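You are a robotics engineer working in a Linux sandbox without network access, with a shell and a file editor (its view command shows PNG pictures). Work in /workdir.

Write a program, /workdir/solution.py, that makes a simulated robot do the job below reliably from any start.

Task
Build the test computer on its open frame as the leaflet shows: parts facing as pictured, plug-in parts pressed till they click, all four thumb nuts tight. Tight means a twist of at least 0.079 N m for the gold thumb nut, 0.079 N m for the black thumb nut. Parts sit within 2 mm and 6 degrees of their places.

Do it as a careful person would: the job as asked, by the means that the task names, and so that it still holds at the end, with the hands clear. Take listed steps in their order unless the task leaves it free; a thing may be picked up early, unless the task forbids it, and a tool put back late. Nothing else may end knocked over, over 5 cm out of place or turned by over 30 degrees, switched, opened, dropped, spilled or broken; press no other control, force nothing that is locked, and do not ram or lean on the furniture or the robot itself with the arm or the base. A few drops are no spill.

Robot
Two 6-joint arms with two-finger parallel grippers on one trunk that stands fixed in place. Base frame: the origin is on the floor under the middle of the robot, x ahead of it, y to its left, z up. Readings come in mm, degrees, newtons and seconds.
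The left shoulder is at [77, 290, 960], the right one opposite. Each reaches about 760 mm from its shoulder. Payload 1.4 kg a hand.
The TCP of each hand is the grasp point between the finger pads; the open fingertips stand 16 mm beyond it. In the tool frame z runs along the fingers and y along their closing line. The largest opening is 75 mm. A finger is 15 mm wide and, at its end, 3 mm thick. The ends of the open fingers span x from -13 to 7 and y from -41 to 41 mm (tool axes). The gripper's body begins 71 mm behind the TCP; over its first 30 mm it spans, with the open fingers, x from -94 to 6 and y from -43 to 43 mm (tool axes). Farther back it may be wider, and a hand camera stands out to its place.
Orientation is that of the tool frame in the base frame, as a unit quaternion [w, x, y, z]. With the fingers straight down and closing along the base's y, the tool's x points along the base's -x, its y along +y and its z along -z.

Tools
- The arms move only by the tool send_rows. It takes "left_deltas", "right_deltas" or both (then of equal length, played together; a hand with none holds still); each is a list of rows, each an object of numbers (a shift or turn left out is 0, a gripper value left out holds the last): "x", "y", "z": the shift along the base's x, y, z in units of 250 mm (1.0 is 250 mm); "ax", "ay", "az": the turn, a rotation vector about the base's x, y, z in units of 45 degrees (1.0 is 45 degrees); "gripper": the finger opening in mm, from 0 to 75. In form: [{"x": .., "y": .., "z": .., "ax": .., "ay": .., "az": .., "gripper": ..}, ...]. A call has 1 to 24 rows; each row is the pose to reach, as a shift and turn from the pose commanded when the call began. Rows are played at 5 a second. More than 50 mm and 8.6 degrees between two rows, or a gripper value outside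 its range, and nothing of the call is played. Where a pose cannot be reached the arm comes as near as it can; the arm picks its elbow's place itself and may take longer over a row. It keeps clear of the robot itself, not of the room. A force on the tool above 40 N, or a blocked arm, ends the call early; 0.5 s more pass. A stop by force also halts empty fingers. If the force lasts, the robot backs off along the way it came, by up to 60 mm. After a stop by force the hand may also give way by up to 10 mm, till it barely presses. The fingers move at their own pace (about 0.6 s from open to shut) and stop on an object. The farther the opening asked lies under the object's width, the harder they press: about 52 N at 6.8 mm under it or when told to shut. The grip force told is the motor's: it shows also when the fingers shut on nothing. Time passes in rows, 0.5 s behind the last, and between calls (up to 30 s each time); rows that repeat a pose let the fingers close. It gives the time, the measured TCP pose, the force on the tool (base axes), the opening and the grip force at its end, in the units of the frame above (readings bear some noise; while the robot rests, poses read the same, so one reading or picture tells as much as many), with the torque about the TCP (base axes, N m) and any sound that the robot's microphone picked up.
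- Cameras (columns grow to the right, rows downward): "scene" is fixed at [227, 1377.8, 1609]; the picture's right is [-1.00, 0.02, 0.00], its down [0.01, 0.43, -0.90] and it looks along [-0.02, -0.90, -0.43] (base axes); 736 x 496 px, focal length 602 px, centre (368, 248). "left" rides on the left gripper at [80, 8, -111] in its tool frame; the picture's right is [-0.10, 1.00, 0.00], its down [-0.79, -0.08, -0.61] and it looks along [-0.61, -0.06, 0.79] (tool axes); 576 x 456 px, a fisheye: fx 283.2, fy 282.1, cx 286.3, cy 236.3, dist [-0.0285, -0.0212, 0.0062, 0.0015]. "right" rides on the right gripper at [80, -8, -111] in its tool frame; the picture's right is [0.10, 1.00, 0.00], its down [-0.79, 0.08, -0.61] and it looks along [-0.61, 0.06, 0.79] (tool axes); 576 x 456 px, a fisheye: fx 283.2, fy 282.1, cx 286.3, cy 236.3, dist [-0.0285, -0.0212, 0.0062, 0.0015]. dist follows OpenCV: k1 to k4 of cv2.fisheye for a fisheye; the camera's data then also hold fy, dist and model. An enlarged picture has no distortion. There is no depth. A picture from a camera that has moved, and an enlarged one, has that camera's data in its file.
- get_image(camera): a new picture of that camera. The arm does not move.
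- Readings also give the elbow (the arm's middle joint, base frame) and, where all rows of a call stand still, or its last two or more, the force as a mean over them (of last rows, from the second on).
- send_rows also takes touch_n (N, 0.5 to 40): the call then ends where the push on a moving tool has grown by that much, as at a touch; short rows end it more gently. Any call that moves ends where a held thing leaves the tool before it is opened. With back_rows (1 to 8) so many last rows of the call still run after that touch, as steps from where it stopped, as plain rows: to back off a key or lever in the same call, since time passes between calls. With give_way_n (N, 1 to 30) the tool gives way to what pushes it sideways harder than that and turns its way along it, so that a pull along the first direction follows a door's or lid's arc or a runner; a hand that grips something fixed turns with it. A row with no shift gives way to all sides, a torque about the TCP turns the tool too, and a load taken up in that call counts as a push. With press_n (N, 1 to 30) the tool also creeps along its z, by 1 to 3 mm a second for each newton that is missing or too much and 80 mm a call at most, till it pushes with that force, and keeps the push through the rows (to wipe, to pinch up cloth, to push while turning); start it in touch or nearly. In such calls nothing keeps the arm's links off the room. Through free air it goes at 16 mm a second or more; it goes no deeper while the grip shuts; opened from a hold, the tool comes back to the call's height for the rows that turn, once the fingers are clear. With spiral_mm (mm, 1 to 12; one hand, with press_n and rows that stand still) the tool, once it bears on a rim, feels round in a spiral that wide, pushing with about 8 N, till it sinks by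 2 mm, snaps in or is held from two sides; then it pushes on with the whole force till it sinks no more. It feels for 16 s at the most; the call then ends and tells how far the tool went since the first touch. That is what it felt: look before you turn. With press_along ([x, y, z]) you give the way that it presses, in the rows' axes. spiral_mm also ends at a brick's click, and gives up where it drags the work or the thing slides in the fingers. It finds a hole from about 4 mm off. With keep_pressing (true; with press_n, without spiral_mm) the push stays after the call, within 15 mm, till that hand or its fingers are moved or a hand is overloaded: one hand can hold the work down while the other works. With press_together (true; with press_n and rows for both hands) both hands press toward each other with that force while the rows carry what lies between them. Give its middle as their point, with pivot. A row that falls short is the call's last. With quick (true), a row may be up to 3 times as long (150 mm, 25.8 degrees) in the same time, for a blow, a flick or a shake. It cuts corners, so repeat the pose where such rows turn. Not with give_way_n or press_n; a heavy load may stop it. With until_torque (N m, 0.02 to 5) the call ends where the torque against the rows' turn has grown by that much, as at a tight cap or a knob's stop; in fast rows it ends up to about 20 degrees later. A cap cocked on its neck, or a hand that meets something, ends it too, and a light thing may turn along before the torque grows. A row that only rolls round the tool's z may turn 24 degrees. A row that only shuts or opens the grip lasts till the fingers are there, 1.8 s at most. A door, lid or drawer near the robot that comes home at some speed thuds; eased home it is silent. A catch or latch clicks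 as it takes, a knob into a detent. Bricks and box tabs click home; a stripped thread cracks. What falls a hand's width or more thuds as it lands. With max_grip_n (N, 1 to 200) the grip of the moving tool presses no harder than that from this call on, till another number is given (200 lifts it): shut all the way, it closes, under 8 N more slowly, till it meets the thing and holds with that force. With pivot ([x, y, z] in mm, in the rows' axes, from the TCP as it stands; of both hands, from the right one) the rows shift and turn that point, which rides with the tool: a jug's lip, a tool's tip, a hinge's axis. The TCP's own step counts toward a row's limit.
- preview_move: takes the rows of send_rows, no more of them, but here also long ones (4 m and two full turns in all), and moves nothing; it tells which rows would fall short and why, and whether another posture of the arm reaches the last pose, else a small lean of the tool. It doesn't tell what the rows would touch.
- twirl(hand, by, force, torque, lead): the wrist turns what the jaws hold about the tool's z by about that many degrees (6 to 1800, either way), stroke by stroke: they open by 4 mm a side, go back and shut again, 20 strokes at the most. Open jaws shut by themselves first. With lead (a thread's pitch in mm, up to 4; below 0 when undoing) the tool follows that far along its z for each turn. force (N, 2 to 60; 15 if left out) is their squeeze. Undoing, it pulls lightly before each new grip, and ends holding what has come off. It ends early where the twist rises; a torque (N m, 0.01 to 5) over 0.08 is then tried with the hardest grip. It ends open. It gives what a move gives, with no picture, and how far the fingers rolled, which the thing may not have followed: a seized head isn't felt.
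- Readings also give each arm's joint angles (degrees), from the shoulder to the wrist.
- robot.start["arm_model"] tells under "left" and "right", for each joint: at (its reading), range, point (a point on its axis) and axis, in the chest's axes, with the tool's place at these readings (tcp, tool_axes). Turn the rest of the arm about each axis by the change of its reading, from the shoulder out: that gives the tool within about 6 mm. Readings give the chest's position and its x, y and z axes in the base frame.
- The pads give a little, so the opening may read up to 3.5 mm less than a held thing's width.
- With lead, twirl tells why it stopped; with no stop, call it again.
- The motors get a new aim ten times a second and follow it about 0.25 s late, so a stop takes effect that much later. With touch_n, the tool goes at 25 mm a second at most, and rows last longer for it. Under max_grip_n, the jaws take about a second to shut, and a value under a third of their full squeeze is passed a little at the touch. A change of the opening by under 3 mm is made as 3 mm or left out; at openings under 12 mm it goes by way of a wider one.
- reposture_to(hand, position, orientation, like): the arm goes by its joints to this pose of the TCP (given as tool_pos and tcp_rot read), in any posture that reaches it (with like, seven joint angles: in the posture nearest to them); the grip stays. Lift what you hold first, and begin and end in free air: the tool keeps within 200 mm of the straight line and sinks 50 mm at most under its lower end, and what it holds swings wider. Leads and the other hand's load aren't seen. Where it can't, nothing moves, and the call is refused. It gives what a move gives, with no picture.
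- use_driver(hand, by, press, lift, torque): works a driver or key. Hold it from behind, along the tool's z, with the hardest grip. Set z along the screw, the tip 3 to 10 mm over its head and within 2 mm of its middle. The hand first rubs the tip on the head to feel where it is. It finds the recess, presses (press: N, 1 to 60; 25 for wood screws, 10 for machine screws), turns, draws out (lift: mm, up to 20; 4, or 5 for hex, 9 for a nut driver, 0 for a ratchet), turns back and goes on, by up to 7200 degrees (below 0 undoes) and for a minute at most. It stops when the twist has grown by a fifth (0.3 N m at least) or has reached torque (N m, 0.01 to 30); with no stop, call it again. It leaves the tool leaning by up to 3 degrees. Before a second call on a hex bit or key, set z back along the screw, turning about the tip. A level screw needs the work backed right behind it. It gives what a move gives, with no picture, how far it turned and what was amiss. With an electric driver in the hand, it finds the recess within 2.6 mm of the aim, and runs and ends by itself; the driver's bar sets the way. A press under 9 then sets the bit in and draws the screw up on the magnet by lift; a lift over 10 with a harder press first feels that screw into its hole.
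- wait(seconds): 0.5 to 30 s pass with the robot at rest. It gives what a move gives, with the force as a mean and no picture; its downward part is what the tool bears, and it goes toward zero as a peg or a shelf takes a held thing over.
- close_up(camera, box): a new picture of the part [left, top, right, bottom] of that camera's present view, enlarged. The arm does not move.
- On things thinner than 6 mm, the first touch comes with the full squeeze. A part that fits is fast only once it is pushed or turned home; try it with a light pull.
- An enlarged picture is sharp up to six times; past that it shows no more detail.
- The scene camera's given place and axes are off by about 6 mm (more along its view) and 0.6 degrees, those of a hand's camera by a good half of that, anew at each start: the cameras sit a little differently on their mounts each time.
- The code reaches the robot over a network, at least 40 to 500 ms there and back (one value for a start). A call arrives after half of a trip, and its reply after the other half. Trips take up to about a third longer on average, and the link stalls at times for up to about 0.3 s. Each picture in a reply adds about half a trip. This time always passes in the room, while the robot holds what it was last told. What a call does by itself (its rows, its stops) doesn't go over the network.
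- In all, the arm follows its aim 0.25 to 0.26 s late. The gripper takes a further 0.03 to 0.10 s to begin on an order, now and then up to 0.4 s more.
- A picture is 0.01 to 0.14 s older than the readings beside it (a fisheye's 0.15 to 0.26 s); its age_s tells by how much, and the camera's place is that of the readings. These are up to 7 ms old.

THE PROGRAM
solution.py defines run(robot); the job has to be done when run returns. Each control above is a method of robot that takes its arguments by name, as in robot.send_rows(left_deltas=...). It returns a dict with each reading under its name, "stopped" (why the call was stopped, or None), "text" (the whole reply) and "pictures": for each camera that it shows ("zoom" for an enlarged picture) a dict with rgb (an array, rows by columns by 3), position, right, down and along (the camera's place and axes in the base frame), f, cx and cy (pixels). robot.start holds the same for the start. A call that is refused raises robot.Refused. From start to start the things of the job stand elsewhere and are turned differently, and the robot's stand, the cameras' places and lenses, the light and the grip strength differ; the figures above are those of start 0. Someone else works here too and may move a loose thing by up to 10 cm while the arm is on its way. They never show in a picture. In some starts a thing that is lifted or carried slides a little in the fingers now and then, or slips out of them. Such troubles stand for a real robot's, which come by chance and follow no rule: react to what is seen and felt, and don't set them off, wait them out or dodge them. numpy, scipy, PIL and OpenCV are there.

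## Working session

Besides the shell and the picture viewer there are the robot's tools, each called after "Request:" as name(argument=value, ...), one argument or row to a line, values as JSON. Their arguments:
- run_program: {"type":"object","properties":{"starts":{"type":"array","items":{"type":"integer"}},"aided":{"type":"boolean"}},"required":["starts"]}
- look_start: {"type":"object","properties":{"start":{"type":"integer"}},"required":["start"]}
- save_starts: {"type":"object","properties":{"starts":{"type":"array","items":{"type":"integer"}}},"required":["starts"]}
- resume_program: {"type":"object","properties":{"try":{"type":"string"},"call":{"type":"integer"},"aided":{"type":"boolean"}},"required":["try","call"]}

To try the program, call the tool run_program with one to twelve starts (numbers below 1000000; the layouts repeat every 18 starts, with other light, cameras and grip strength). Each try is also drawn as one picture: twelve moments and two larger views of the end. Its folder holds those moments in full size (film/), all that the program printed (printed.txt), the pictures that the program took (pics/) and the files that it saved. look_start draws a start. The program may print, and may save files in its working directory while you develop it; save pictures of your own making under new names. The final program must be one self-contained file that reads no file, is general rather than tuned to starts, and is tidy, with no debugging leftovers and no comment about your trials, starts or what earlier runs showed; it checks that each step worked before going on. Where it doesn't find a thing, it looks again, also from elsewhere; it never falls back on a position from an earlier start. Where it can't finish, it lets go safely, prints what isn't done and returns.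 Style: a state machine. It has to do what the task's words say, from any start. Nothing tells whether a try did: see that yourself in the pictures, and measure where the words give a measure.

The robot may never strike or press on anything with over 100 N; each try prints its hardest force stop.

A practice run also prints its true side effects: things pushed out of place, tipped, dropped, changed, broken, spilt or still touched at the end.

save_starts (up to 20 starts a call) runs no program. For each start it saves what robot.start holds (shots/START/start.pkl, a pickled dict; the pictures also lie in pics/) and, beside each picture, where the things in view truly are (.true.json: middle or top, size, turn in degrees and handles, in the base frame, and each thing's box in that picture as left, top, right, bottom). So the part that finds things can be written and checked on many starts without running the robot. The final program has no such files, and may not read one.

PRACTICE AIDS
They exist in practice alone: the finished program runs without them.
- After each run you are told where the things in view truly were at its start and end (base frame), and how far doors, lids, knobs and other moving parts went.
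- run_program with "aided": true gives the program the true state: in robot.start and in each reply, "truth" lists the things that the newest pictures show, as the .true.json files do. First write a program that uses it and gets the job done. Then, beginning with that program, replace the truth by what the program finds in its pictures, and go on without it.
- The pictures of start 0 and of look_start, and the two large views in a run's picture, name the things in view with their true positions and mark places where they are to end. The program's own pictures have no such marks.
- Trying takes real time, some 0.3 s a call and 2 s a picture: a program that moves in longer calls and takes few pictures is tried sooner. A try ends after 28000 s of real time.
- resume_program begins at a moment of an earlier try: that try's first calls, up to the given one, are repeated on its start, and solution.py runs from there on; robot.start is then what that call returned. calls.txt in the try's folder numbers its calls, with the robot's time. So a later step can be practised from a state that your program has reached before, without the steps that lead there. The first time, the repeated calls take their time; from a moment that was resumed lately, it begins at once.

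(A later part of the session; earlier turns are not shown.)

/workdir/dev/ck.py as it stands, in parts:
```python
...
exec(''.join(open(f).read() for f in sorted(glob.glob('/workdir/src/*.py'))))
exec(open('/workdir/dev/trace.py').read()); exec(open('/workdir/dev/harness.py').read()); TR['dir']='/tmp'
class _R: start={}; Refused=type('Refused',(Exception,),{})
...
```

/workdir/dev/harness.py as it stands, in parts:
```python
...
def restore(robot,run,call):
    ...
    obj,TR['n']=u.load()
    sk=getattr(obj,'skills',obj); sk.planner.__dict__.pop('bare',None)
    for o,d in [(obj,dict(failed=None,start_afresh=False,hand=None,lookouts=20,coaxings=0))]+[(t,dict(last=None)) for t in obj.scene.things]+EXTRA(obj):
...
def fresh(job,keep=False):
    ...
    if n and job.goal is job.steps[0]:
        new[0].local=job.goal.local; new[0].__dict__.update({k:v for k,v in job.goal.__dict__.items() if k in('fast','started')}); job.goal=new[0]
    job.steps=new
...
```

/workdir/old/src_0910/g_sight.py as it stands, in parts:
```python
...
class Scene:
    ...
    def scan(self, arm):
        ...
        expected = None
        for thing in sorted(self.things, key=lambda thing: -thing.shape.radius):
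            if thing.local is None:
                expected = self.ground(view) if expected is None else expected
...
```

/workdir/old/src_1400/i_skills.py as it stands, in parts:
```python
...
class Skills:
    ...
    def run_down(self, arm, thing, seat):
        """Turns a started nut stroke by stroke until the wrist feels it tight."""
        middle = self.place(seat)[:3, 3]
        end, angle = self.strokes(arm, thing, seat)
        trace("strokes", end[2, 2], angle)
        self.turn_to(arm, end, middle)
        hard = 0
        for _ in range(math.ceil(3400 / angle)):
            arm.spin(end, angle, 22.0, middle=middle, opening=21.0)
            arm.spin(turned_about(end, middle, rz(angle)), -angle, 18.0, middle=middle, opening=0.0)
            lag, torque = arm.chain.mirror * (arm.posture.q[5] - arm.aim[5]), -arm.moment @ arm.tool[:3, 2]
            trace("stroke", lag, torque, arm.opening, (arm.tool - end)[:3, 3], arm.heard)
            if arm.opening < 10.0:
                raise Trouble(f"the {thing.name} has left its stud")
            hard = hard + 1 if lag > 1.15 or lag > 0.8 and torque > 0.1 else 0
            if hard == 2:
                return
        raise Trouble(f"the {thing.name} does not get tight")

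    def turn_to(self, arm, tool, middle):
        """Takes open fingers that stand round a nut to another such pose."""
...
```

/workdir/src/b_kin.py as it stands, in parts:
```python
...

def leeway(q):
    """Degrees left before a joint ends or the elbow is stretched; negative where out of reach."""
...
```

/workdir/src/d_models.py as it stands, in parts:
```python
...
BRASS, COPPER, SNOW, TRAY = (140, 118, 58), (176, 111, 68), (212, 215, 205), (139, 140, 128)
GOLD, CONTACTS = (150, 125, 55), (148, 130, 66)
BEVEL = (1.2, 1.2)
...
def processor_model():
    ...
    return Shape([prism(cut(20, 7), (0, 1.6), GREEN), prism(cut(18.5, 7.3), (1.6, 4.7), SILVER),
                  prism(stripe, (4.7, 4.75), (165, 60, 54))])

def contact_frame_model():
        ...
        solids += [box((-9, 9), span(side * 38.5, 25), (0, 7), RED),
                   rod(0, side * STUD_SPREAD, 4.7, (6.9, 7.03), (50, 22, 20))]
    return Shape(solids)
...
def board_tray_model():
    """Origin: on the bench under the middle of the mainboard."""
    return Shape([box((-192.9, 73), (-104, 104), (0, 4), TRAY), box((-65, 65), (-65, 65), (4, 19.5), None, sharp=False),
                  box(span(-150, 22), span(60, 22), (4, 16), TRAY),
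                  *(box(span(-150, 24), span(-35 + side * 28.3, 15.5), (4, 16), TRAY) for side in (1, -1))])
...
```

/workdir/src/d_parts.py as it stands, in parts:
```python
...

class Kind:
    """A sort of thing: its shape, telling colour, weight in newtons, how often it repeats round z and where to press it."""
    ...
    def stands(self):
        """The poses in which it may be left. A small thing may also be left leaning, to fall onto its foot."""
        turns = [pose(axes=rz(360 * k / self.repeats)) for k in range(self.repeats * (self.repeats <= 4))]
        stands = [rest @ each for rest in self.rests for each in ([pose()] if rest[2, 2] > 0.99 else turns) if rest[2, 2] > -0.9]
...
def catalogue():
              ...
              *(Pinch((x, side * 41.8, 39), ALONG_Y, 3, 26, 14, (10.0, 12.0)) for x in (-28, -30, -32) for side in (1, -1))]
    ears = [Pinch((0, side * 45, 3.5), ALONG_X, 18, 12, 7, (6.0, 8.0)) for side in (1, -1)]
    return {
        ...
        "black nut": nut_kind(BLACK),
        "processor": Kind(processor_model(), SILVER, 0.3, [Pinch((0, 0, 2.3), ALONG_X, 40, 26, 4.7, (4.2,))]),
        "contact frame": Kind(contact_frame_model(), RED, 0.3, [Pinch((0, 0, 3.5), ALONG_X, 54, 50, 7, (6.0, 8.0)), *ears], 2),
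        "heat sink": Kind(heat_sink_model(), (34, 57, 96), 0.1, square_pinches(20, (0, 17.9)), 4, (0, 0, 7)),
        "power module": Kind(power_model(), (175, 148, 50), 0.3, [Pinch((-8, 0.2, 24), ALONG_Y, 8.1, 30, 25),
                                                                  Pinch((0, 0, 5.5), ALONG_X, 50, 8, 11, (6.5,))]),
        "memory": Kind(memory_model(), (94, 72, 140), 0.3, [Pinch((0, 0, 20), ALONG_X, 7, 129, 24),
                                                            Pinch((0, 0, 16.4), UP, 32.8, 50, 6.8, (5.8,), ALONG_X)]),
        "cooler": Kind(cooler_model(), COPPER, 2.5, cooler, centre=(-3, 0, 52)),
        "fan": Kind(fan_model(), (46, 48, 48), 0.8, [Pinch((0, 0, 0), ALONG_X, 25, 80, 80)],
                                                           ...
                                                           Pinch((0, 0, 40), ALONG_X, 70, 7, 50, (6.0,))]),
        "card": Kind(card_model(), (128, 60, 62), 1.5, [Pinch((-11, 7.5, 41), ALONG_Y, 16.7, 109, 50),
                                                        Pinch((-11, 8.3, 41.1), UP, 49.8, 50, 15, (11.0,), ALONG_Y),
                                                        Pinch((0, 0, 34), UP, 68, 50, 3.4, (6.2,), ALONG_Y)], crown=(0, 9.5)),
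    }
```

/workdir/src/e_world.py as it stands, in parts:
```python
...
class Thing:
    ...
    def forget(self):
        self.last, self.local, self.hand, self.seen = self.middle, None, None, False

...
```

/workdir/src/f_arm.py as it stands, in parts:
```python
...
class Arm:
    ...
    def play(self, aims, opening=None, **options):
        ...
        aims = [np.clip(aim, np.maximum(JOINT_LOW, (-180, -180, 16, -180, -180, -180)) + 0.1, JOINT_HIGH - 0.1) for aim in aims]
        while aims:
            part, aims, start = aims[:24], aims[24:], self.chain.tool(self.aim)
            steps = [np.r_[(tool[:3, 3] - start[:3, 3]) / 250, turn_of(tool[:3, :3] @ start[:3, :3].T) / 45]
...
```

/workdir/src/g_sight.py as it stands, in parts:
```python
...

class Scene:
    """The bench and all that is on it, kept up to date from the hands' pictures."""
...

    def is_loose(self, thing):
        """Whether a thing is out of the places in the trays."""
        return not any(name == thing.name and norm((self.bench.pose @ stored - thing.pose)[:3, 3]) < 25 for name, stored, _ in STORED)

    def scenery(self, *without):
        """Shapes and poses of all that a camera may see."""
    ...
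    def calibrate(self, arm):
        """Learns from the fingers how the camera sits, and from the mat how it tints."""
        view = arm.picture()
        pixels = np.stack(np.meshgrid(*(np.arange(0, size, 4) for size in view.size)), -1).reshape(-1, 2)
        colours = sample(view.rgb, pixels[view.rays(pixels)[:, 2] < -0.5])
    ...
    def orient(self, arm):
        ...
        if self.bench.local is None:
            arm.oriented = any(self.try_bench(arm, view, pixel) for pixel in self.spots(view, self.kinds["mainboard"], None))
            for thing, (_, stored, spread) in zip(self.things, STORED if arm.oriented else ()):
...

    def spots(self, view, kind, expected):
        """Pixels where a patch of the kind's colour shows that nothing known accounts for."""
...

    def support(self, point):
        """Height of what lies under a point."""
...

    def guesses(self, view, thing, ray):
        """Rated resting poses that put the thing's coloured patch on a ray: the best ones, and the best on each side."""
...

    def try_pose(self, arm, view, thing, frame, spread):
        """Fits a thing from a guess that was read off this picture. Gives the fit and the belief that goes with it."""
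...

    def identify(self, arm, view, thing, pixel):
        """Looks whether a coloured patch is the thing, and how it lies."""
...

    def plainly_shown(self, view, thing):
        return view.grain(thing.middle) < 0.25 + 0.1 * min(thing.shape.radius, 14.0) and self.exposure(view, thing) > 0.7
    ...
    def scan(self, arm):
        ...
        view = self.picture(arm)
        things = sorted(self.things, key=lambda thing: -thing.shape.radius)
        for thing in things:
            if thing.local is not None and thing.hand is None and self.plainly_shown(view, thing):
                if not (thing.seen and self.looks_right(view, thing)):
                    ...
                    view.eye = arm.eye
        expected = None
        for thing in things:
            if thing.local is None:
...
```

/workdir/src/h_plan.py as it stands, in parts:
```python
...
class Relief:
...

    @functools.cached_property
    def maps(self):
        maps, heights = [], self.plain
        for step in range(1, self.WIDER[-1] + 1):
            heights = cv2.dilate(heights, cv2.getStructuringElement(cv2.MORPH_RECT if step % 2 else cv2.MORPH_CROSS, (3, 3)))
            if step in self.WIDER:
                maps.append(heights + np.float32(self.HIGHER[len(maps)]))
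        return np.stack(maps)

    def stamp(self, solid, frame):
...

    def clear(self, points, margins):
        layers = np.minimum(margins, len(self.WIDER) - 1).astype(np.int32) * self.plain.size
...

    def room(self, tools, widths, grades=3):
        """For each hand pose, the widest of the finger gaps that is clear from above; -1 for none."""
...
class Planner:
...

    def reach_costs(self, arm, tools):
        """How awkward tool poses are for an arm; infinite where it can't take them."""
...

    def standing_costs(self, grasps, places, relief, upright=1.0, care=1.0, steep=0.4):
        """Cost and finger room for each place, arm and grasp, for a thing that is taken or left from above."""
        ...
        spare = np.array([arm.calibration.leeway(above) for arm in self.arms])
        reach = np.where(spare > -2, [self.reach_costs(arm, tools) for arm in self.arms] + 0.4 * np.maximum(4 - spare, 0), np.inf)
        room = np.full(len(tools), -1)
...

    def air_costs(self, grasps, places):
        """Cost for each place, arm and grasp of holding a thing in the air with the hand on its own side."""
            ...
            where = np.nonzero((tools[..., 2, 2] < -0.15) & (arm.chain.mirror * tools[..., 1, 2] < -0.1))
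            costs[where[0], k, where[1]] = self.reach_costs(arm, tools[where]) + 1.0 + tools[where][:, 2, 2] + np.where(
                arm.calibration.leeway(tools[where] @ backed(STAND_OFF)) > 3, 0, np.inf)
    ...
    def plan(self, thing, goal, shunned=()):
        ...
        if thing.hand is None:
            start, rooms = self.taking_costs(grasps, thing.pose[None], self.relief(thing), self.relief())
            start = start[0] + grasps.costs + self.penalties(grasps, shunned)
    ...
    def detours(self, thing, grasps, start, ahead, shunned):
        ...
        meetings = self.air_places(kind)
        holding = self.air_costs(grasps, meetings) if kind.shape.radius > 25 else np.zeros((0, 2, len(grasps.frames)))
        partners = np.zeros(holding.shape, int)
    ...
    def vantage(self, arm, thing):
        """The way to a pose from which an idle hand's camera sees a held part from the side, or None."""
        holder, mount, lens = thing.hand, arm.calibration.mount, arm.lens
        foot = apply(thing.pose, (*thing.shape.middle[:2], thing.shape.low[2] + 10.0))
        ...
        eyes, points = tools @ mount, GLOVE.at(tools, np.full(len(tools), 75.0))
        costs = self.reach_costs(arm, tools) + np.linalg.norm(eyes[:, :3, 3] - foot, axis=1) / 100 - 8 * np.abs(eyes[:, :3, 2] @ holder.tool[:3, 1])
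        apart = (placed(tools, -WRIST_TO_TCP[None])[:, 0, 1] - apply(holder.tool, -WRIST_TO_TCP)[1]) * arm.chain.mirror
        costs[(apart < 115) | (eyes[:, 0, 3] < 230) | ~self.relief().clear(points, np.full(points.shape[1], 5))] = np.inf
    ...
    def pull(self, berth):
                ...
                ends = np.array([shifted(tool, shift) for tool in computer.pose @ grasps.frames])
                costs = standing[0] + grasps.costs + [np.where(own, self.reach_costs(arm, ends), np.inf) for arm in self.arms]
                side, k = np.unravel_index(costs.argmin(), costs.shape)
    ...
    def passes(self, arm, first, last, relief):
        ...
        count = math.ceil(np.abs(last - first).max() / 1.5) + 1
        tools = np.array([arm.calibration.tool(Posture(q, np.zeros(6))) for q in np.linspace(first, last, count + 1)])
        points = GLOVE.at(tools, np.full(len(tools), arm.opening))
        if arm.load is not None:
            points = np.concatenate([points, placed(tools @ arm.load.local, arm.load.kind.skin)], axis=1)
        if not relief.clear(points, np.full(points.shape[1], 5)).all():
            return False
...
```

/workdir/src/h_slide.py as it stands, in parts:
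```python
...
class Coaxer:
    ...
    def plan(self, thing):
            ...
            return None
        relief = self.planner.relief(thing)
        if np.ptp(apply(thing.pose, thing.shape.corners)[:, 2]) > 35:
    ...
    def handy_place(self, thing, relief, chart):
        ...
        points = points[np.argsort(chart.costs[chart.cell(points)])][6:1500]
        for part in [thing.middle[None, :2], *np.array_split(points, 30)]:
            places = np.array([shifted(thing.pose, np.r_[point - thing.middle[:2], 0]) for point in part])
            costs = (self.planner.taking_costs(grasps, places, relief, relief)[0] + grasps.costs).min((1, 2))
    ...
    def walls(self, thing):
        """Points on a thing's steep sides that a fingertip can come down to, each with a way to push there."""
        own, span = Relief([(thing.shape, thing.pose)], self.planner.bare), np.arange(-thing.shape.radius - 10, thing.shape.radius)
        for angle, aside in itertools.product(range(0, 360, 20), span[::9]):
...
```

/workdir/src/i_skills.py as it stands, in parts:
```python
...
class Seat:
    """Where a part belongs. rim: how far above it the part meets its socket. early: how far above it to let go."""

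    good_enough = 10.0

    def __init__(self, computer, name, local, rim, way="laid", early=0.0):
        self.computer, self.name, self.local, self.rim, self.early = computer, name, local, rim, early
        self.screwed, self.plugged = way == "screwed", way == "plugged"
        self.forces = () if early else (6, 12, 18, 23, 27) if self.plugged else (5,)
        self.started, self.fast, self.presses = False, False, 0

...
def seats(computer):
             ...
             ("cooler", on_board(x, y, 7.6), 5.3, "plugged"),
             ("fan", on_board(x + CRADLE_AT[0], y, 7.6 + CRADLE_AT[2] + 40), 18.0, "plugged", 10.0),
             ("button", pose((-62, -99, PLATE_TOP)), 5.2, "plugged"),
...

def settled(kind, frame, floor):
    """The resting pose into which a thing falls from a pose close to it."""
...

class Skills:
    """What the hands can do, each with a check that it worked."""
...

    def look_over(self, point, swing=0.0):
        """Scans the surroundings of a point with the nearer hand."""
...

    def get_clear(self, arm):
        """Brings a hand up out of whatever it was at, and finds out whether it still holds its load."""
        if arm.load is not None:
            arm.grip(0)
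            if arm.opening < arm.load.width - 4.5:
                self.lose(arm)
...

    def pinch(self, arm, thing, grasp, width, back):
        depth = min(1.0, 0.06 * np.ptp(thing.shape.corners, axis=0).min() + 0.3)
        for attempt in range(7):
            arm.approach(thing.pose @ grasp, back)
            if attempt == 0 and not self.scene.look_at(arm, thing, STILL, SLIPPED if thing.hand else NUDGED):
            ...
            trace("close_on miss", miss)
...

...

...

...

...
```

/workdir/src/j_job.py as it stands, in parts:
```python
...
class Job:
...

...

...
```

```bash
cd /workdir && cat > /tmp/e1.py <<'E'
exec(open('dev/ed.py').read())
import re
DP='/workdir/src/d_parts.py'; DM='/workdir/src/d_models.py'; HP='/workdir/src/h_plan.py'; HS='/workdir/src/h_slide.py'
# ---- models
sub(DM,'box((-65, 65), (-65, 65), (4, 19.5), None, sharp=False),\n','*(box((-60, 60), span(side * 50, 18), (4, 19.9), TRAY) for side in (1, -1)),\n')
sub(DM,'rod(0, side * STUD_SPREAD, 4.7, (6.9, 7.03), (50, 22, 20))]','rod(0, side * STUD_SPREAD, 4.7, (-0.03, 7.03), (50, 22, 20))]')
sub(DM,'prism(stripe, (4.7, 4.75), (165, 60, 54))])','prism(stripe, (4.7, 4.75), SCARLET)])')
sub(DM,'GOLD, CONTACTS = (150, 125, 55), (148, 130, 66)','GOLD, CONTACTS, SCARLET = (150, 125, 55), (148, 130, 66), (165, 60, 54)')
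# ---- kinds
swap(DP,'class Kind:','    @functools.cached_property\n    def skin','''class Mark:
    """A telling colour of a shape, where it is and about how much of it shows."""

    def __init__(self, shape, colour):
        marked = [solid for solid in shape.solids if np.abs(solid.colour - colour).max() < 25]
        areas = np.array([ConvexHull(solid.corners).area for solid in marked])
        self.colour, self.patch = colour, min(areas.sum() / 4, 1.5 * shape.radius ** 2)
        self.at = marked[areas.argmax()].corners.mean(0) if areas.max() > 0.4 * areas.sum() else shape.middle


class Kind:
    """A sort of thing: its shape, telling colours, weight in newtons, how often it repeats round z and where to press it."""

    def __init__(self, shape, colours, weight, pinches=(), repeats=1, centre=None, rests=None, crown=(0, 0)):
        self.shape, self.weight, self.pinches, self.repeats = shape, weight, pinches, repeats
        self.marks = [Mark(shape, colour) for colour in np.reshape(colours, (-1, 3)).astype(float)]
        self.centre = shape.middle if centre is None else np.array(centre, float)
        self.rests = rests or self.find_rests()
        above = np.array([(*crown, 150.0)]) + [(x, y, 0) for x in (-3, 0, 3) for y in (-3, 0, 3)]
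        self.crown = np.array([*crown, 150 - min(150, *(shape.cast(point, -UP[None])[0][0] for point in above))])

''')
sub(DP,'turns = [pose(axes=rz(360 * k / self.repeats)) for k in range(self.repeats * (self.repeats <= 4))]','turns = [pose(axes=rz(angle)) for angle in range(0, 360, 360 // min(self.repeats, 4))]')
sub(DP,'"processor": Kind(processor_model(), SILVER, 0.3, [Pinch((0, 0, 2.3), ALONG_X, 40, 26, 4.7, (4.2,))]),',
 '"processor": Kind(processor_model(), (SILVER, GREEN, SCARLET), 0.3,\n                          [Pinch((0, 0, 2.3), across, 40, 26, 4.7, (4.2,)) for across in (ALONG_X, ALONG_Y)]),')
sub(DP,'Kind(power_model(), (175, 148, 50), 0.3, [Pinch((-8, 0.2, 24), ALONG_Y, 8.1, 30, 25),\n                                                                  Pinch(','Kind(power_model(), ((175, 148, 50), GREY), 0.3, [Pinch((-8, 0.2, 24), ALONG_Y, 8.1, 30, 25),\n                                                                          Pinch(')
sub(DP,'Kind(cooler_model(), COPPER,','Kind(cooler_model(), (COPPER, BLACK),')
sub(DP,'Kind(card_model(), (128, 60, 62), 1.5, [Pinch((-11, 7.5, 41), ALONG_Y, 16.7, 109, 50),\n                                                        Pinch((-11, 8.3, 41.1), UP, 49.8, 50, 15, (11.0,), ALONG_Y),\n                                                        Pinch((0, 0, 34), UP, 68, 50, 3.4, (6.2,), ALONG_Y)], crown=(0, 9.5)),',
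 'Kind(card_model(), ((128, 60, 62), BLACK), 1.5, card, crown=(0, 9.5)),')
sub(DP,'    ears = [','    card = [Pinch((-11, 7.5, 41), ALONG_Y, 16.7, 109, 50), Pinch((-11, 8.3, 41.1), UP, 49.8, 50, 15, (11.0,), ALONG_Y),\n            Pinch((0, 0, 34), UP, 68, 50, 3.4, (6.2,), ALONG_Y)]\n    ears = [')
sub('e','self.last, self.local, self.hand, self.seen = self.middle, None, None, False','self.last, self.local, self.hand, self.seen = self.pose, None, None, False')
# ---- relief moves to the scene
swap(HP,'    @functools.cached_property\n    def bare','    def reach_costs','')
for p in (HP,HS,_path('i'),_path('j')):
    s=open(p).read()
    s=s.replace('self.planner.relief(','self.scene.relief(').replace('planner.relief(','planner.scene.relief(').replace('self.relief(','self.scene.relief(').replace('self.planner.bare','self.scene.bare')
    open(p,'w').write(s)
sub(HS,'whole, moves = planner.scene.relief(), []','whole, moves = self.scene.relief(), []')
sub('g','''    def scenery(self, *without):''','''    @functools.cached_property
    def bare(self):
        return Relief([(self.bench.shape, self.bench.pose)])

    def relief(self, *without, extra=()):
        things = [(thing.shape, thing.pose) for thing in self.placed() if thing.hand is None and thing not in without]
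        return Relief([*things, *extra], self.bare)

    def scenery(self, *without):''')
sub('g','''        return not any(name == thing.name and norm((self.bench.pose @ stored - thing.pose)[:3, 3]) < 25 for name, stored, _ in STORED)''',
'''        return not any(gap(home, thing.pose)[0] < 25 and lean(thing.pose) < 25 for home in self.homes(thing))''')
sub('g','''    def is_loose(self''','''    def homes(self, thing):
        return [self.bench.pose @ stored for name, stored, _ in STORED if name == thing.name]

    def is_loose(self''')
sub('g','self.spots(view, self.kinds["mainboard"], None))','self.spots(view, board, board.marks[0], None))')
sub('g','''        view = arm.picture()
        if self.bench.local is None:''','''        view, board = arm.picture(), self.kinds["mainboard"]
        if self.bench.local is None:''')
swap('g','    def spots(self','    def support','''    def spots(self, view, kind, mark, expected):
        """Pixels where a patch of a telling colour shows that nothing known accounts for, the likeliest first."""
        seen = view.blurred(0.7)[::2, ::2]
        like = likeness(seen, mark.colour)
        if expected is not None and kind.shape.radius < 20:
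            like = np.maximum(like, likeness(seen, 0.75 * mark.colour + 0.25 * expected))
        mask = like > 0.4
        if expected is not None:
            known = np.isnan(expected[..., 0]) | (likeness(np.nan_to_num(expected), mark.colour) > 0.4)
            mask &= (like > likeness(seen, expected)) & ~known
        size = 1 + 2 * (kind.shape.radius > 40)
        mask = cv2.morphologyEx(mask.astype(np.uint8), cv2.MORPH_OPEN, np.ones((2, 2) if size == 1 else (size, size)))
        mask = cv2.morphologyEx(mask, cv2.MORPH_CLOSE, np.ones((size, size)))
        _, _, stats, centres = cv2.connectedComponentsWithStats(mask)
        found = []
        for cells, pixel in zip(stats[1:, cv2.CC_STAT_AREA], 2 * centres[1:]):
            area = cells * (2 * view.grain(view.on_level(pixel, BENCH_TOP + 10))) ** 2
            if 0.1 * mark.patch < area < min(6 * kind.shape.radius ** 2, 12 * mark.patch) and view.rays(pixel)[2] < -0.25:
                found.append((abs(math.log(area / mark.patch)), pixel))
        return [pixel for _, pixel in sorted(found, key=lambda entry: entry[0])]

    def clues(self, view, thing, expected):
        """Marks and pixels worth a closer look. A thing that was lost may show any of its colours, not far from where it was."""
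        kind = thing.kind
        if thing.last is None:
            return [(kind.marks[0], pixel) for pixel in self.spots(view, kind, kind.marks[0], expected)[:4]]
        found = [(gap(pose(view.on_level(pixel, BENCH_TOP + 10)), thing.last)[0] + 25 * rank, mark, pixel)
                 for mark in kind.marks for rank, pixel in enumerate(self.spots(view, kind, mark, expected))]
        return [(mark, pixel) for far, mark, pixel in sorted(found, key=lambda entry: entry[0])[:5] if far < 400 or kind.shape.radius < 20]

''')
swap('g','    def guesses(self','    def try_pose','''    def resting(self, kind, mark, origin, ray):
        """Poses on level ground that put a coloured patch on a ray, each with the rank of the side that it rests on."""
        for rank, rest in enumerate(kind.rests):
            height = apply(rest, mark.at)[2]
            floor = self.support(along_to(origin, ray, BENCH_TOP + height))
            for yaw in range(0, 360 // kind.repeats if abs(rest[2, 2]) > 0.99 else 360, 30):
                frame = pose(axes=rz(yaw)) @ rest
                yield shifted(frame, along_to(origin, ray, floor + height) - apply(frame, mark.at)), rank

    def guesses(self, view, thing, mark, ray, ground):
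        """Rated poses that put a coloured patch near a ray: the best ones, and the best on each side."""
        kind, origin, others = thing.kind, view.eye[:3, 3], self.scenery(thing)
        random = np.random.default_rng(0)

        def best_near(frame, spread):
            jitter = random.normal(size=(48, 6)) * (*[0.1 * kind.shape.radius + 0.5] * 2, 0, 0, 0, 8) * spread
            frames = twisted(frame, apply(frame, kind.shape.middle), jitter * (np.arange(48) > 0)[:, None])
            frames = frames if ground is None else ground.draped(kind, frames, ray)
            scores = Pattern(view, kind.shape, frames[0], others).rate(frames)
            return scores.max(), frames[scores.argmax()]

        rated = [(*best_near(frame, 1.0), rank) for frame, rank in self.resting(kind, mark, origin, ray)]
        rated.sort(key=lambda entry: -entry[0] * (1.0 if entry[2] == 0 else 0.96))
        ranks = [rank for *_, rank in rated]
        rated = [entry[:2] for k, entry in enumerate(rated) if k < 3 or ranks[:k].count(ranks[k]) < 1 + (len(kind.rests) < 4)]
        for spread in () if ground is None else (1.2, 0.6):
            rated = [best_near(frame, spread) for _, frame in rated]
        return sorted(rated, key=lambda entry: -entry[0])[:8]

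''')
swap('g','    def identify(self','    def plainly_shown','''    def identify(self, arm, view, thing, mark, pixel):
        """Looks whether a coloured patch is the thing, and how it lies. One that was lost may lean on something."""
        ray, ground = view.rays(pixel), None if thing.last is None else self.relief()
        guesses = self.guesses(view, thing, mark, ray, ground)
        if guesses[0][0] < 0.25:
            return False
        if thing.shape.radius < 90 * view.grain(guesses[0][1][:3, 3]):
            view = self.zoom(arm, apply(guesses[0][1], thing.shape.corners), 0.5 * thing.shape.radius)
            guesses = self.guesses(view, thing, mark, ray, ground)
            if guesses[0][0] < 0.35:
                return False
        frames = [frame for _, frame in guesses]
        return self.recognise(arm, view, thing, frames, 30 < thing.shape.radius < 120)

    def recognise(self, arm, view, thing, frames, tilted):
        """Takes the thing to be where it best fits a picture from some guesses, if it fits well."""
        spreads = [TILTED if tilted or gap(frame, settled(thing.kind, frame, 0.0))[1] > 3 else LYING for frame in frames]
        best = max((self.try_pose(arm, view, thing, frame, spread) for frame, spread in zip(frames, spreads)),
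                   key=lambda match: match.quality + 0.03 * (lean(match.frame) < 30))
        good = best.quality >= (0.56 if thing.shape.radius < 20 else 0.52) and self.exposure(view, thing, best.frame) > 0.65
        trace("identify", thing.name, best, good, view, self)
        if good:
            self.belief.covariance, thing.local, thing.hand, thing.seen = best.belief, best.guess, None, True
            self.adopt(thing, best)
        return good

    def look_back(self, arm, thing):
        """Looks closely for a lost thing: as it last stood, back in its holder, and anywhere near."""
        view = self.zoom(arm, [(*thing.last[:2, 3], BENCH_TOP + 15)], thing.shape.radius + 50.0)
        homes = [home for home in self.homes(thing) if all(gap(home, other.pose)[0] > 10 for other in self.placed())]
        frames = [frame for frame in (thing.last, *homes) if self.exposure(view, thing, frame) > 0.65]
        if not (frames and self.recognise(arm, view, thing, frames, True)):
            self.find_missing(arm, view)

''')
swap('g','        expected = None\n        for thing in things:',None,'''        self.find_missing(arm, view)

    def find_missing(self, arm, view):
        expected = None
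        for thing in sorted(self.things, key=lambda thing: -thing.shape.radius):
            if thing.local is None:
                expected = self.ground(view) if expected is None else expected
                if any(self.identify(arm, view, thing, *clue) for clue in self.clues(view, thing, expected)):
                    expected, view.eye = None, arm.eye
''')
sub('g','''        things = sorted(self.things, key=lambda thing: -thing.shape.radius)
        for thing in things:
''','''        for thing in sorted(self.things, key=lambda thing: -thing.shape.radius):
''')
sub('g','''class Scene:''','''def along_to(origin, ray, height):
    """Where a ray comes to a height."""
    return origin + ray * (height - origin[2]) / ray[2]


def settled(kind, frame, floor):
    """The resting pose into which a thing falls from a pose close to it."""
    best = None
    for rest, k in itertools.product(kind.rests, range(kind.repeats)):
        rest = rest @ pose(axes=rz(360 * k / kind.repeats))
        swing = frame[:3, :3] @ rest[:3, :3].T
        if best is None or swing[2, 2] > best[0]:
            best = swing[2, 2], pose(axes=rz(heading(swing))) @ rest
    lowest = kind.shape.corners[apply(frame, kind.shape.corners)[:, 2].argmin()]
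    return shifted(best[1], np.r_[(apply(frame, lowest) - apply(best[1], lowest))[:2], floor])


class Scene:''')
swap('i','def settled(kind','class Skills','')
sub(HP,'''    def clear(self, points, margins):''','''    def draped(self, kind, frames, ray):
        """Poses lowered onto the ground, by way of a ray, and tipped until they lie."""
        frames, every = frames.copy(), np.arange(len(frames))
        for k, step in enumerate(np.r_[np.geomspace(9.0, 0.6, 18), 0.0]):
            points = placed(frames, kind.skin)
            depth = self.maps[1].take(self.cells(points)) - self.HIGHER[1] - points[..., 2]
            centres = placed(frames, kind.centre[None])[:, 0]
            tipping = turn(step * unit(np.cross(UP, centres - points[every, depth.argmax(1)])))
            frames[:, :3, :3] = tipping @ frames[:, :3, :3]
            frames[:, :3, 3] = centres - frames[:, :3, :3] @ kind.centre + np.outer(depth.max(1), ray / ray[2] if k in (0, 9) else UP)
        return frames

    def clear(self, points, margins):''')
# ---- job / skills
swap('j','    def strays(self)','    def decide','''    def strays(self):
        """The things that have gone missing since they were seen."""
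        return [thing for thing in self.scene.things if thing.local is None and thing.last is not None]

''')
swap('i','    def look_over(self','    def get_clear','''    def look_over(self, thing, swing):
        """Scans the surroundings of the place where a thing was lost with the nearer hand."""
        point = thing.last[:3, 3]
        arm = min(self.arms, key=lambda arm: norm((point - arm.chain.base)[:2]))
        way = (point - arm.chain.base) * (1, 1, 0)
        x, y, _ = arm.chain.base + unit(way) * np.clip(norm(way), 330, 500)
        yaw, pitch = math.degrees(math.atan2(way[1], way[0])) + swing, np.interp(norm(way), (420, 600), (5, 22))
        self.look_from(arm, ((max(x, 330), y * arm.chain.mirror, BENCH_TOP + 195), yaw * arm.chain.mirror, pitch))
        if thing.local is None:
            self.scene.look_back(arm, thing)

''')
sub(HS,'''        for part in [thing.middle[None, :2], *np.array_split(points, 30)]:
            places = np.array([shifted(thing.pose, np.r_[point - thing.middle[:2], 0]) for point in part])''','''        lying = settled(thing.kind, thing.pose, apply(thing.pose, thing.shape.corners)[:, 2].min())
        for part in [thing.middle[None, :2], *np.array_split(points, 30)]:
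            places = np.array([shifted(lying if len(part) > 1 else thing.pose, np.r_[point - thing.middle[:2], 0]) for point in part])''')
# harness
sub('/workdir/dev/harness.py',"sk=getattr(obj,'skills',obj); sk.planner.__dict__.pop('bare',None)","""obj.scene.__dict__.pop('bare',None); obj.scene.bench.shape=joined([(obj.scene.mat,pose()),*trays()])
    for t in obj.scene.things:
        if getattr(t,'last',None) is not None and t.last.ndim==1: t.last=pose(t.last)""")
E
python3 /tmp/e1.py && sed -n 20,30p src/a_geom.py && sed -n 136,142p src/a_geom.py && grep -n "planner.relief\|planner.bare" dev/*.py | head
```

```text
def turn(vector):
    """Rotation matrix of a rotation vector."""
    return cv2.Rodrigues(np.radians(np.asarray(vector, float)))[0]


def turn_of(matrix):
    """Rotation vector of a rotation matrix or pose."""
    return Rotation.from_matrix(matrix[:3, :3]).as_rotvec(degrees=True)


def rx(angle):


def unit(vectors):
    vectors = np.asarray(vectors, float)
    return vectors / (np.linalg.norm(vectors, axis=-1, keepdims=True) + 1e-12)


dev/z1.py:8:        g=grasps_of(th.kind); c,rooms=K.planner.standing_costs(g,th.pose[None],K.planner.relief()); c=c[0,1]+g.costs; k=c.argmin()
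dev/z1.py:23:        spots=K.planner.free_spots(K.planner.relief(),0.6*th.shape.radius,30)
```

```bash
cd /workdir && cat > /tmp/e2.py <<'E'
exec(open('dev/ed.py').read())
DP='/workdir/src/d_parts.py'; DM='/workdir/src/d_models.py'; HP='/workdir/src/h_plan.py'; HS='/workdir/src/h_slide.py'
sub(HP,'''            tipping = turn(step * unit(np.cross(UP, centres - points[every, depth.argmax(1)])))
            frames[:, :3, :3] = tipping @ frames[:, :3, :3]
            frames[:, :3, 3] = centres - frames[:, :3, :3] @ kind.centre + np.outer(depth.max(1), ray / ray[2] if k in (0, 9) else UP)''',
'''            hinges = unit(np.cross(UP, centres - points[every, depth.argmax(1)]))
            frames[:, :3, :3] = Rotation.from_rotvec(step * hinges, degrees=True).as_matrix() @ frames[:, :3, :3]
            frames[:, :3, 3] = centres - frames[:, :3, :3] @ kind.centre + np.outer(depth.max(1), ray / ray[2] if k < 12 else UP)''')
# ---- wrist motors
sub('b','''def leeway(q):''','''    def motors(self, tools, q):
        """The middles of the housings that stand out round the wrist, for one or many tool poses and their joint angles."""
        azimuth, pitch = np.radians(-self.mirror * q[..., 0]), np.radians(q[..., 1:4].sum(-1) - 90)
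        level = np.stack([np.cos(azimuth), np.sin(azimuth), 0 * azimuth], -1)
        cos, sin = np.cos(pitch)[..., None], np.sin(pitch)[..., None]
        along, outward = cos * level - sin * UP, sin * level + cos * UP
        wrist = tools[..., :3, 3] - tools[..., :3, :3] @ WRIST_TO_TCP
        return np.stack([wrist + 52.0 * outward, wrist + 88.0 * outward, wrist - WRIST_LINK * along], -2)


def leeway(q):''')
s=open(_path('b')).read().replace('-1))\n\n\n    def motors','-1))\n\n    def motors'); open(_path('b'),'w').write(s)
sub(HP,'''    def room(self, tools, widths, grades=3):''','''    def under(self, motors):
        """Whether it stays below the wrist's housings."""
        points = motors[..., None, :] + np.array([(16, 0, -23), (-16, 0, -23), (0, 16, -23), (0, -16, -23)])
        return (points[..., 2] >= self.maps[-1].take(self.cells(points))).all((-1, -2))

    def room(self, tools, widths, grades=3):''')
swap(HP,'    def reach_costs','    def standing_costs','''    def reach_costs(self, arm, tools, relief):
        """How awkward tool poses are for an arm; infinite where it can't take them."""
        q = arm.calibration.roughly(tools)
        room = leeway(q)
        wrist, camera = np.moveaxis(placed(tools, np.array([-WRIST_TO_TCP, (95.0, 0.0, -120.0)])), -2, 0)
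        good = (room > 1.0) & (wrist[:, 0] > 170) & (camera[:, 0] > 200)
        good[good] = relief.under(arm.chain.motors(tools[good], q[good]))
        return np.where(good, 16.0 / (np.maximum(room, 0) + 2.0) + (np.maximum(60.0 - q[..., 2], 0) / 14) ** 2, np.inf)

''')
sub(HP,'[self.reach_costs(arm, tools) for arm in self.arms]','[self.reach_costs(arm, tools, relief) for arm in self.arms]')
sub(HP,'def air_costs(self, grasps, places):','def air_costs(self, grasps, places, relief):')
sub(HP,'self.reach_costs(arm, tools[where]) + 1.0','self.reach_costs(arm, tools[where], relief) + 1.0')
sub(HP,'self.air_costs(grasps, meetings) if','self.air_costs(grasps, meetings, relief) if')
sub(HP,'holder, mount, lens = thing.hand, arm.calibration.mount, arm.lens','holder, mount, lens, relief = thing.hand, arm.calibration.mount, arm.lens, self.scene.relief()')
sub(HP,'''        costs = self.reach_costs(arm, tools) + np.linalg.norm(eyes[:, :3, 3] - foot, axis=1) / 100 - 8 * np.abs(eyes[:, :3, 2] @ holder.tool[:3, 1])
''','''        costs = self.reach_costs(arm, tools, relief) + np.linalg.norm(eyes[:, :3, 3] - foot, axis=1) / 100
        costs -= 8 * np.abs(eyes[:, :3, 2] @ holder.tool[:3, 1])
''')
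sub(HP,'~self.scene.relief().clear(points, np.full(points.shape[1], 5))]','~relief.clear(points, np.full(points.shape[1], 5))]')
sub(HP,'self.reach_costs(arm, ends)','self.reach_costs(arm, ends, relief)')
sub(HP,'''        tools = np.array([arm.calibration.tool(Posture(q, np.zeros(6))) for q in np.linspace(first, last, count + 1)])
''','''        path = np.linspace(first, last, count + 1)
        tools = np.array([arm.calibration.tool(Posture(q, np.zeros(6))) for q in path])
''')
sub(HP,'if not relief.clear(points, np.full(points.shape[1], 5)).all():','if not (relief.clear(points, np.full(points.shape[1], 5)) & relief.under(arm.chain.motors(tools, path))).all():')
sub('i','self.planner.reach_costs(arm, tools))','self.planner.reach_costs(arm, tools, relief))')
# ---- play
sub('f','''        while aims:
            part''','''        longest = np.array([46.0, 8.2]) * (3 if options.get("quick") else 1)
        tools = [self.chain.tool(aim) for aim in (self.aim, *aims)]
        counts = [math.floor((gap(a, b) / longest).max()) + 1 for a, b in zip(tools, tools[1:])]
        aims = [aim for a, b, count in zip([self.aim, *aims], aims, counts) for aim in np.linspace(a, b, count + 1)[1:]]
        while aims:
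            part''')
# ---- pinch
swap('i','    def pinch(self','        arm.grip(0)\n        trace("gripped"','''    def pinch(self, arm, thing, grasp, width, back):
        depth, blocked = min(1.0, 0.06 * np.ptp(thing.shape.corners, axis=0).min() + 0.3), 0
        for attempt in range(7):
            arm.approach(thing.pose @ grasp, back)
            if attempt == 0 and not self.scene.look_at(arm, thing, STILL, SLIPPED if thing.hand else NUDGED):
                raise Trouble(f"the {thing.name} is not between the fingers")
            miss = (inverse(thing.pose @ grasp) @ arm.tool)[:3, 3]
            trace("close_on miss", miss)
            if np.all(np.abs(miss) < np.array([1.5, 1.5, depth]) * (1 + 0.15 * attempt)):
                break
            if miss[2] < -4.5:
                blocked += 1
                if blocked == 3:
                    raise Trouble(f"the fingers do not get round the {thing.name}")
                above = grasp @ backed(4.0 - miss[2])
                self.settle(arm, lambda: thing.pose @ above, back)
                self.scene.look_at(arm, thing, UNSURE if thing.hand else SETTLED)
''')
# ---- fan
sub('i','''early: how far above it to let go."""''','''early: how far above it to let go.
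    lee: how far toward the near side to come down, so as to pass a tall neighbour."""''')
sub('i','''way="laid", early=0.0):
        self.computer, self.name, self.local, self.rim, self.early = computer, name, local, rim, early''','''way="laid", early=0.0, lee=0.0):
        self.computer, self.name, self.local, self.rim, self.early, self.lee = computer, name, local, rim, early, lee''')
sub('i','18.0, "plugged", 10.0),','18.0, "plugged", 10.0, 6.0),')
sub('i','self.go(arm, raised(self.place(seat), seat.rim + 16.0) @ inverse(thing.local))','self.go(arm, self.place(seat) @ pose((-seat.lee, 0, seat.rim + 16.0)) @ inverse(thing.local))')
sub('i','''            if norm(across) < 1.0 + 0.2 * attempt:
                return
''','''            if heights.min() > seat.rim + 14.0:
                raise Trouble(f"the {thing.name} is caught on its way down")
            if norm(across) < 1.0 + 0.2 * attempt:
                return
''')
# ---- tighten
sub('i','self.started, self.fast, self.presses = False, False, 0','self.started, self.snug, self.fast, self.presses = False, False, False, 0')
swap('i','        middle, hard = self.place','        raise Trouble(f"the {thing.name} does not get tight")','''        middle = self.place(seat)[:3, 3]
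        for _ in range(math.ceil(3400 / angle)):
            stroke, snug = min(angle, 70) if seat.snug else angle, seat.snug
            arm.spin(end, stroke, 22.0, middle=middle, opening=21.0)
            seat.snug = True
            arm.spin(turned_about(end, middle, rz(stroke)), -stroke, 18.0, middle=middle, opening=0.0)
            lag, torque = arm.chain.mirror * (arm.posture.q[5] - arm.aim[5]), -arm.moment @ arm.tool[:3, 2]
            trace("stroke", lag, torque, arm.opening, (arm.tool - end)[:3, 3], arm.heard)
            if arm.opening < 10.0:
                raise Trouble(f"the fingers have slipped off the {thing.name}")
            seat.snug = lag > 1.15 or lag > 0.8 and torque > 0.1
            if snug and seat.snug:
                seat.fast = True
                arm.grip(21.0)
                self.expect(thing, seat)
                self.withdraw(arm, 25.0)
                return arm
''')
sub('i','''        """Turns a started nut stroke by stroke until the wrist feels it tight."""''','''        """Turns a started nut stroke by stroke until the wrist feels it tight, and once more in a short stroke."""''')
sub('i','''            self.sight_in(arm, thing, seat)
        tool = self.place(seat) @ local''','''            if not self.sight_in(arm, thing, seat):
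                seat.started = seat.snug = False
                thing.forget()
                raise Trouble(f"the {thing.name} has left its stud")
        tool = self.place(seat) @ local''')
E
python3 /tmp/e2.py && grep -n "def stand_round" -A22 src/i_skills.py
```

```text
625:    def stand_round(self, arm, thing, seat, tool):
626-        """Brings the open fingers round a nut on its stud."""
627-        local = inverse(self.place(seat)) @ tool
628-        if gap(arm.tool, thing.pose)[0] < 60:
629-            arm.follow([arm.calibration.exact(raised(tool, 18.0))])
630-        else:
631-            self.make_way(arm)
632-            self.go(arm, raised(tool, 30.0))
633-            if not self.sight_in(arm, thing, seat):
634-                seat.started = seat.snug = False
635-                thing.forget()
636-                raise Trouble(f"the {thing.name} has left its stud")
637-        tool = self.place(seat) @ local
638-        if abs(arm.opening - 21.0) > 3:
639-            arm.grip(21.0)
640-        arm.approach(raised(tool, 9.0), 9.0 * UP)
641-        arm.slide(tool, 3.0)
642-        return tool
643-
644-    def inspect(self, arm, thing, seat):
645-        """Looks at a part that has been let go of. Gives its sideways error and its height over its place."""
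646-        arm.grip(75)
647-        if not self.sight_in(arm, thing, seat):
```

```bash
cd /workdir && cat > /tmp/e3.py <<'E'
exec(open('dev/ed.py').read())
sub('i','if gap(arm.tool, thing.pose)[0] < 60:\n            arm.follow','if gap(arm.tool, thing.pose)[0] < 60 and not seat.snug:\n            arm.follow')
sub('g','''        homes = [home for home in self.homes(thing) if all(gap(home, other.pose)[0] > 10 for other in self.placed())]
        frames = [frame for frame in (thing.last, *homes) if self.exposure(view, thing, frame) > 0.65]
''','''        frames = [home for home in self.homes(thing) if all(gap(home, other.pose)[0] > 10 for other in self.placed())]
        points = apply(thing.last, thing.kind.skin)
        fall = max((points[:, 2] - self.relief().heights(points)).min(), 0.0)
        frames = [frame for frame in frames + [raised(thing.last, -fall)] * int(fall < 25) if self.exposure(view, thing, frame) > 0.65]
''')
sub('j','''        if self.goal.started:
            return "tighten"
        things = [thing for thing in self.scene.named(self.goal.name) if thing.local is not None]
''','''        things = [thing for thing in self.scene.named(self.goal.name) if thing.local is not None]
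        for thing in things:
            if self.goal.screwed and thing.hand is None and gap(thing.pose, self.skills.place(self.goal))[0] < 9:
                self.thing = thing
                return "tighten"
''')
sub('i','self.started, self.snug, self.fast, self.presses = False, False, False, 0','self.snug, self.fast, self.presses = False, False, 0')
sub('i','        seat.started = True\n','')
sub('i','seat.started = seat.snug = False','seat.snug = False')
sub('/workdir/dev/harness.py',"in('fast','started')","in('fast','snug')")
E
python3 /tmp/e3.py && cat > /tmp/t2.py <<'E'
exec(open('dev/ck.py').read())
import time
job=ck('049_start23',334); S=job.scene; A=S.arms[0]
def eyeview(run,name,arm):
    d=loadpic(run,name); v=View(d,gain=arm.gain)
    arm.posture.q=arm.chain.joints(v.read@inverse(arm.calibration.mount)); v.eye=arm.eye; return v
A.opening=75.
th=S.named('processor')[0]; print(th.last[:3,3],[ (round(lean(r)),r[2,3].round(1)) for r in th.kind.rests])
TR['n']=0
for name in ('382_left','386_left'):
    v=eyeview('049_start23',name,A); S.zoom=lambda *a,**k: v; A.picture=lambda box=None: v
    v=S.picture(A)
    t=time.time(); S.find_missing(A,v); print(time.time()-t, None if th.local is None else (th.middle, lean(th.pose)))
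    if th.local is not None:
        t=time.time(); m=job.planner.plan(th,job.steps[0]); print('plan',time.time()-t,m and (m.action,m.arm.side,m.cost,m.width,(th.pose@m.grasp)[:3,:3].round(2)))
        P=th.pose; th.forget()
E
python3 /tmp/t2.py; ls /tmp/m00*.jpg
```

```text
[480.14 374.5  853.24] [(0, np.float64(0.0)), (180, np.float64(4.7))]
001 iden processor     ok  q0.74 s0.85 c0.64 n84 su2.5 tw[ 1.5  2.2 -2.1 -8.4 15.4  7.2] @[442.6 428.4 753.7]
1.3615753650665283 (array([443.1 , 427.44, 751.86]), 157.70335108052672)
plan 0.49186205863952637 None
002 iden processor     ok  q0.81 s0.87 c0.75 n69 su0.8 tw[-0.3 -0.4  0.4 -4.9 -3.   3.1] @[444.6 425.8 753. ]
1.4512288570404053 (array([445.01, 425.08, 750.7 ]), 159.7115691008779)
plan 0.3915693759918213 None
/tmp/m001.jpg
/tmp/m002.jpg
```

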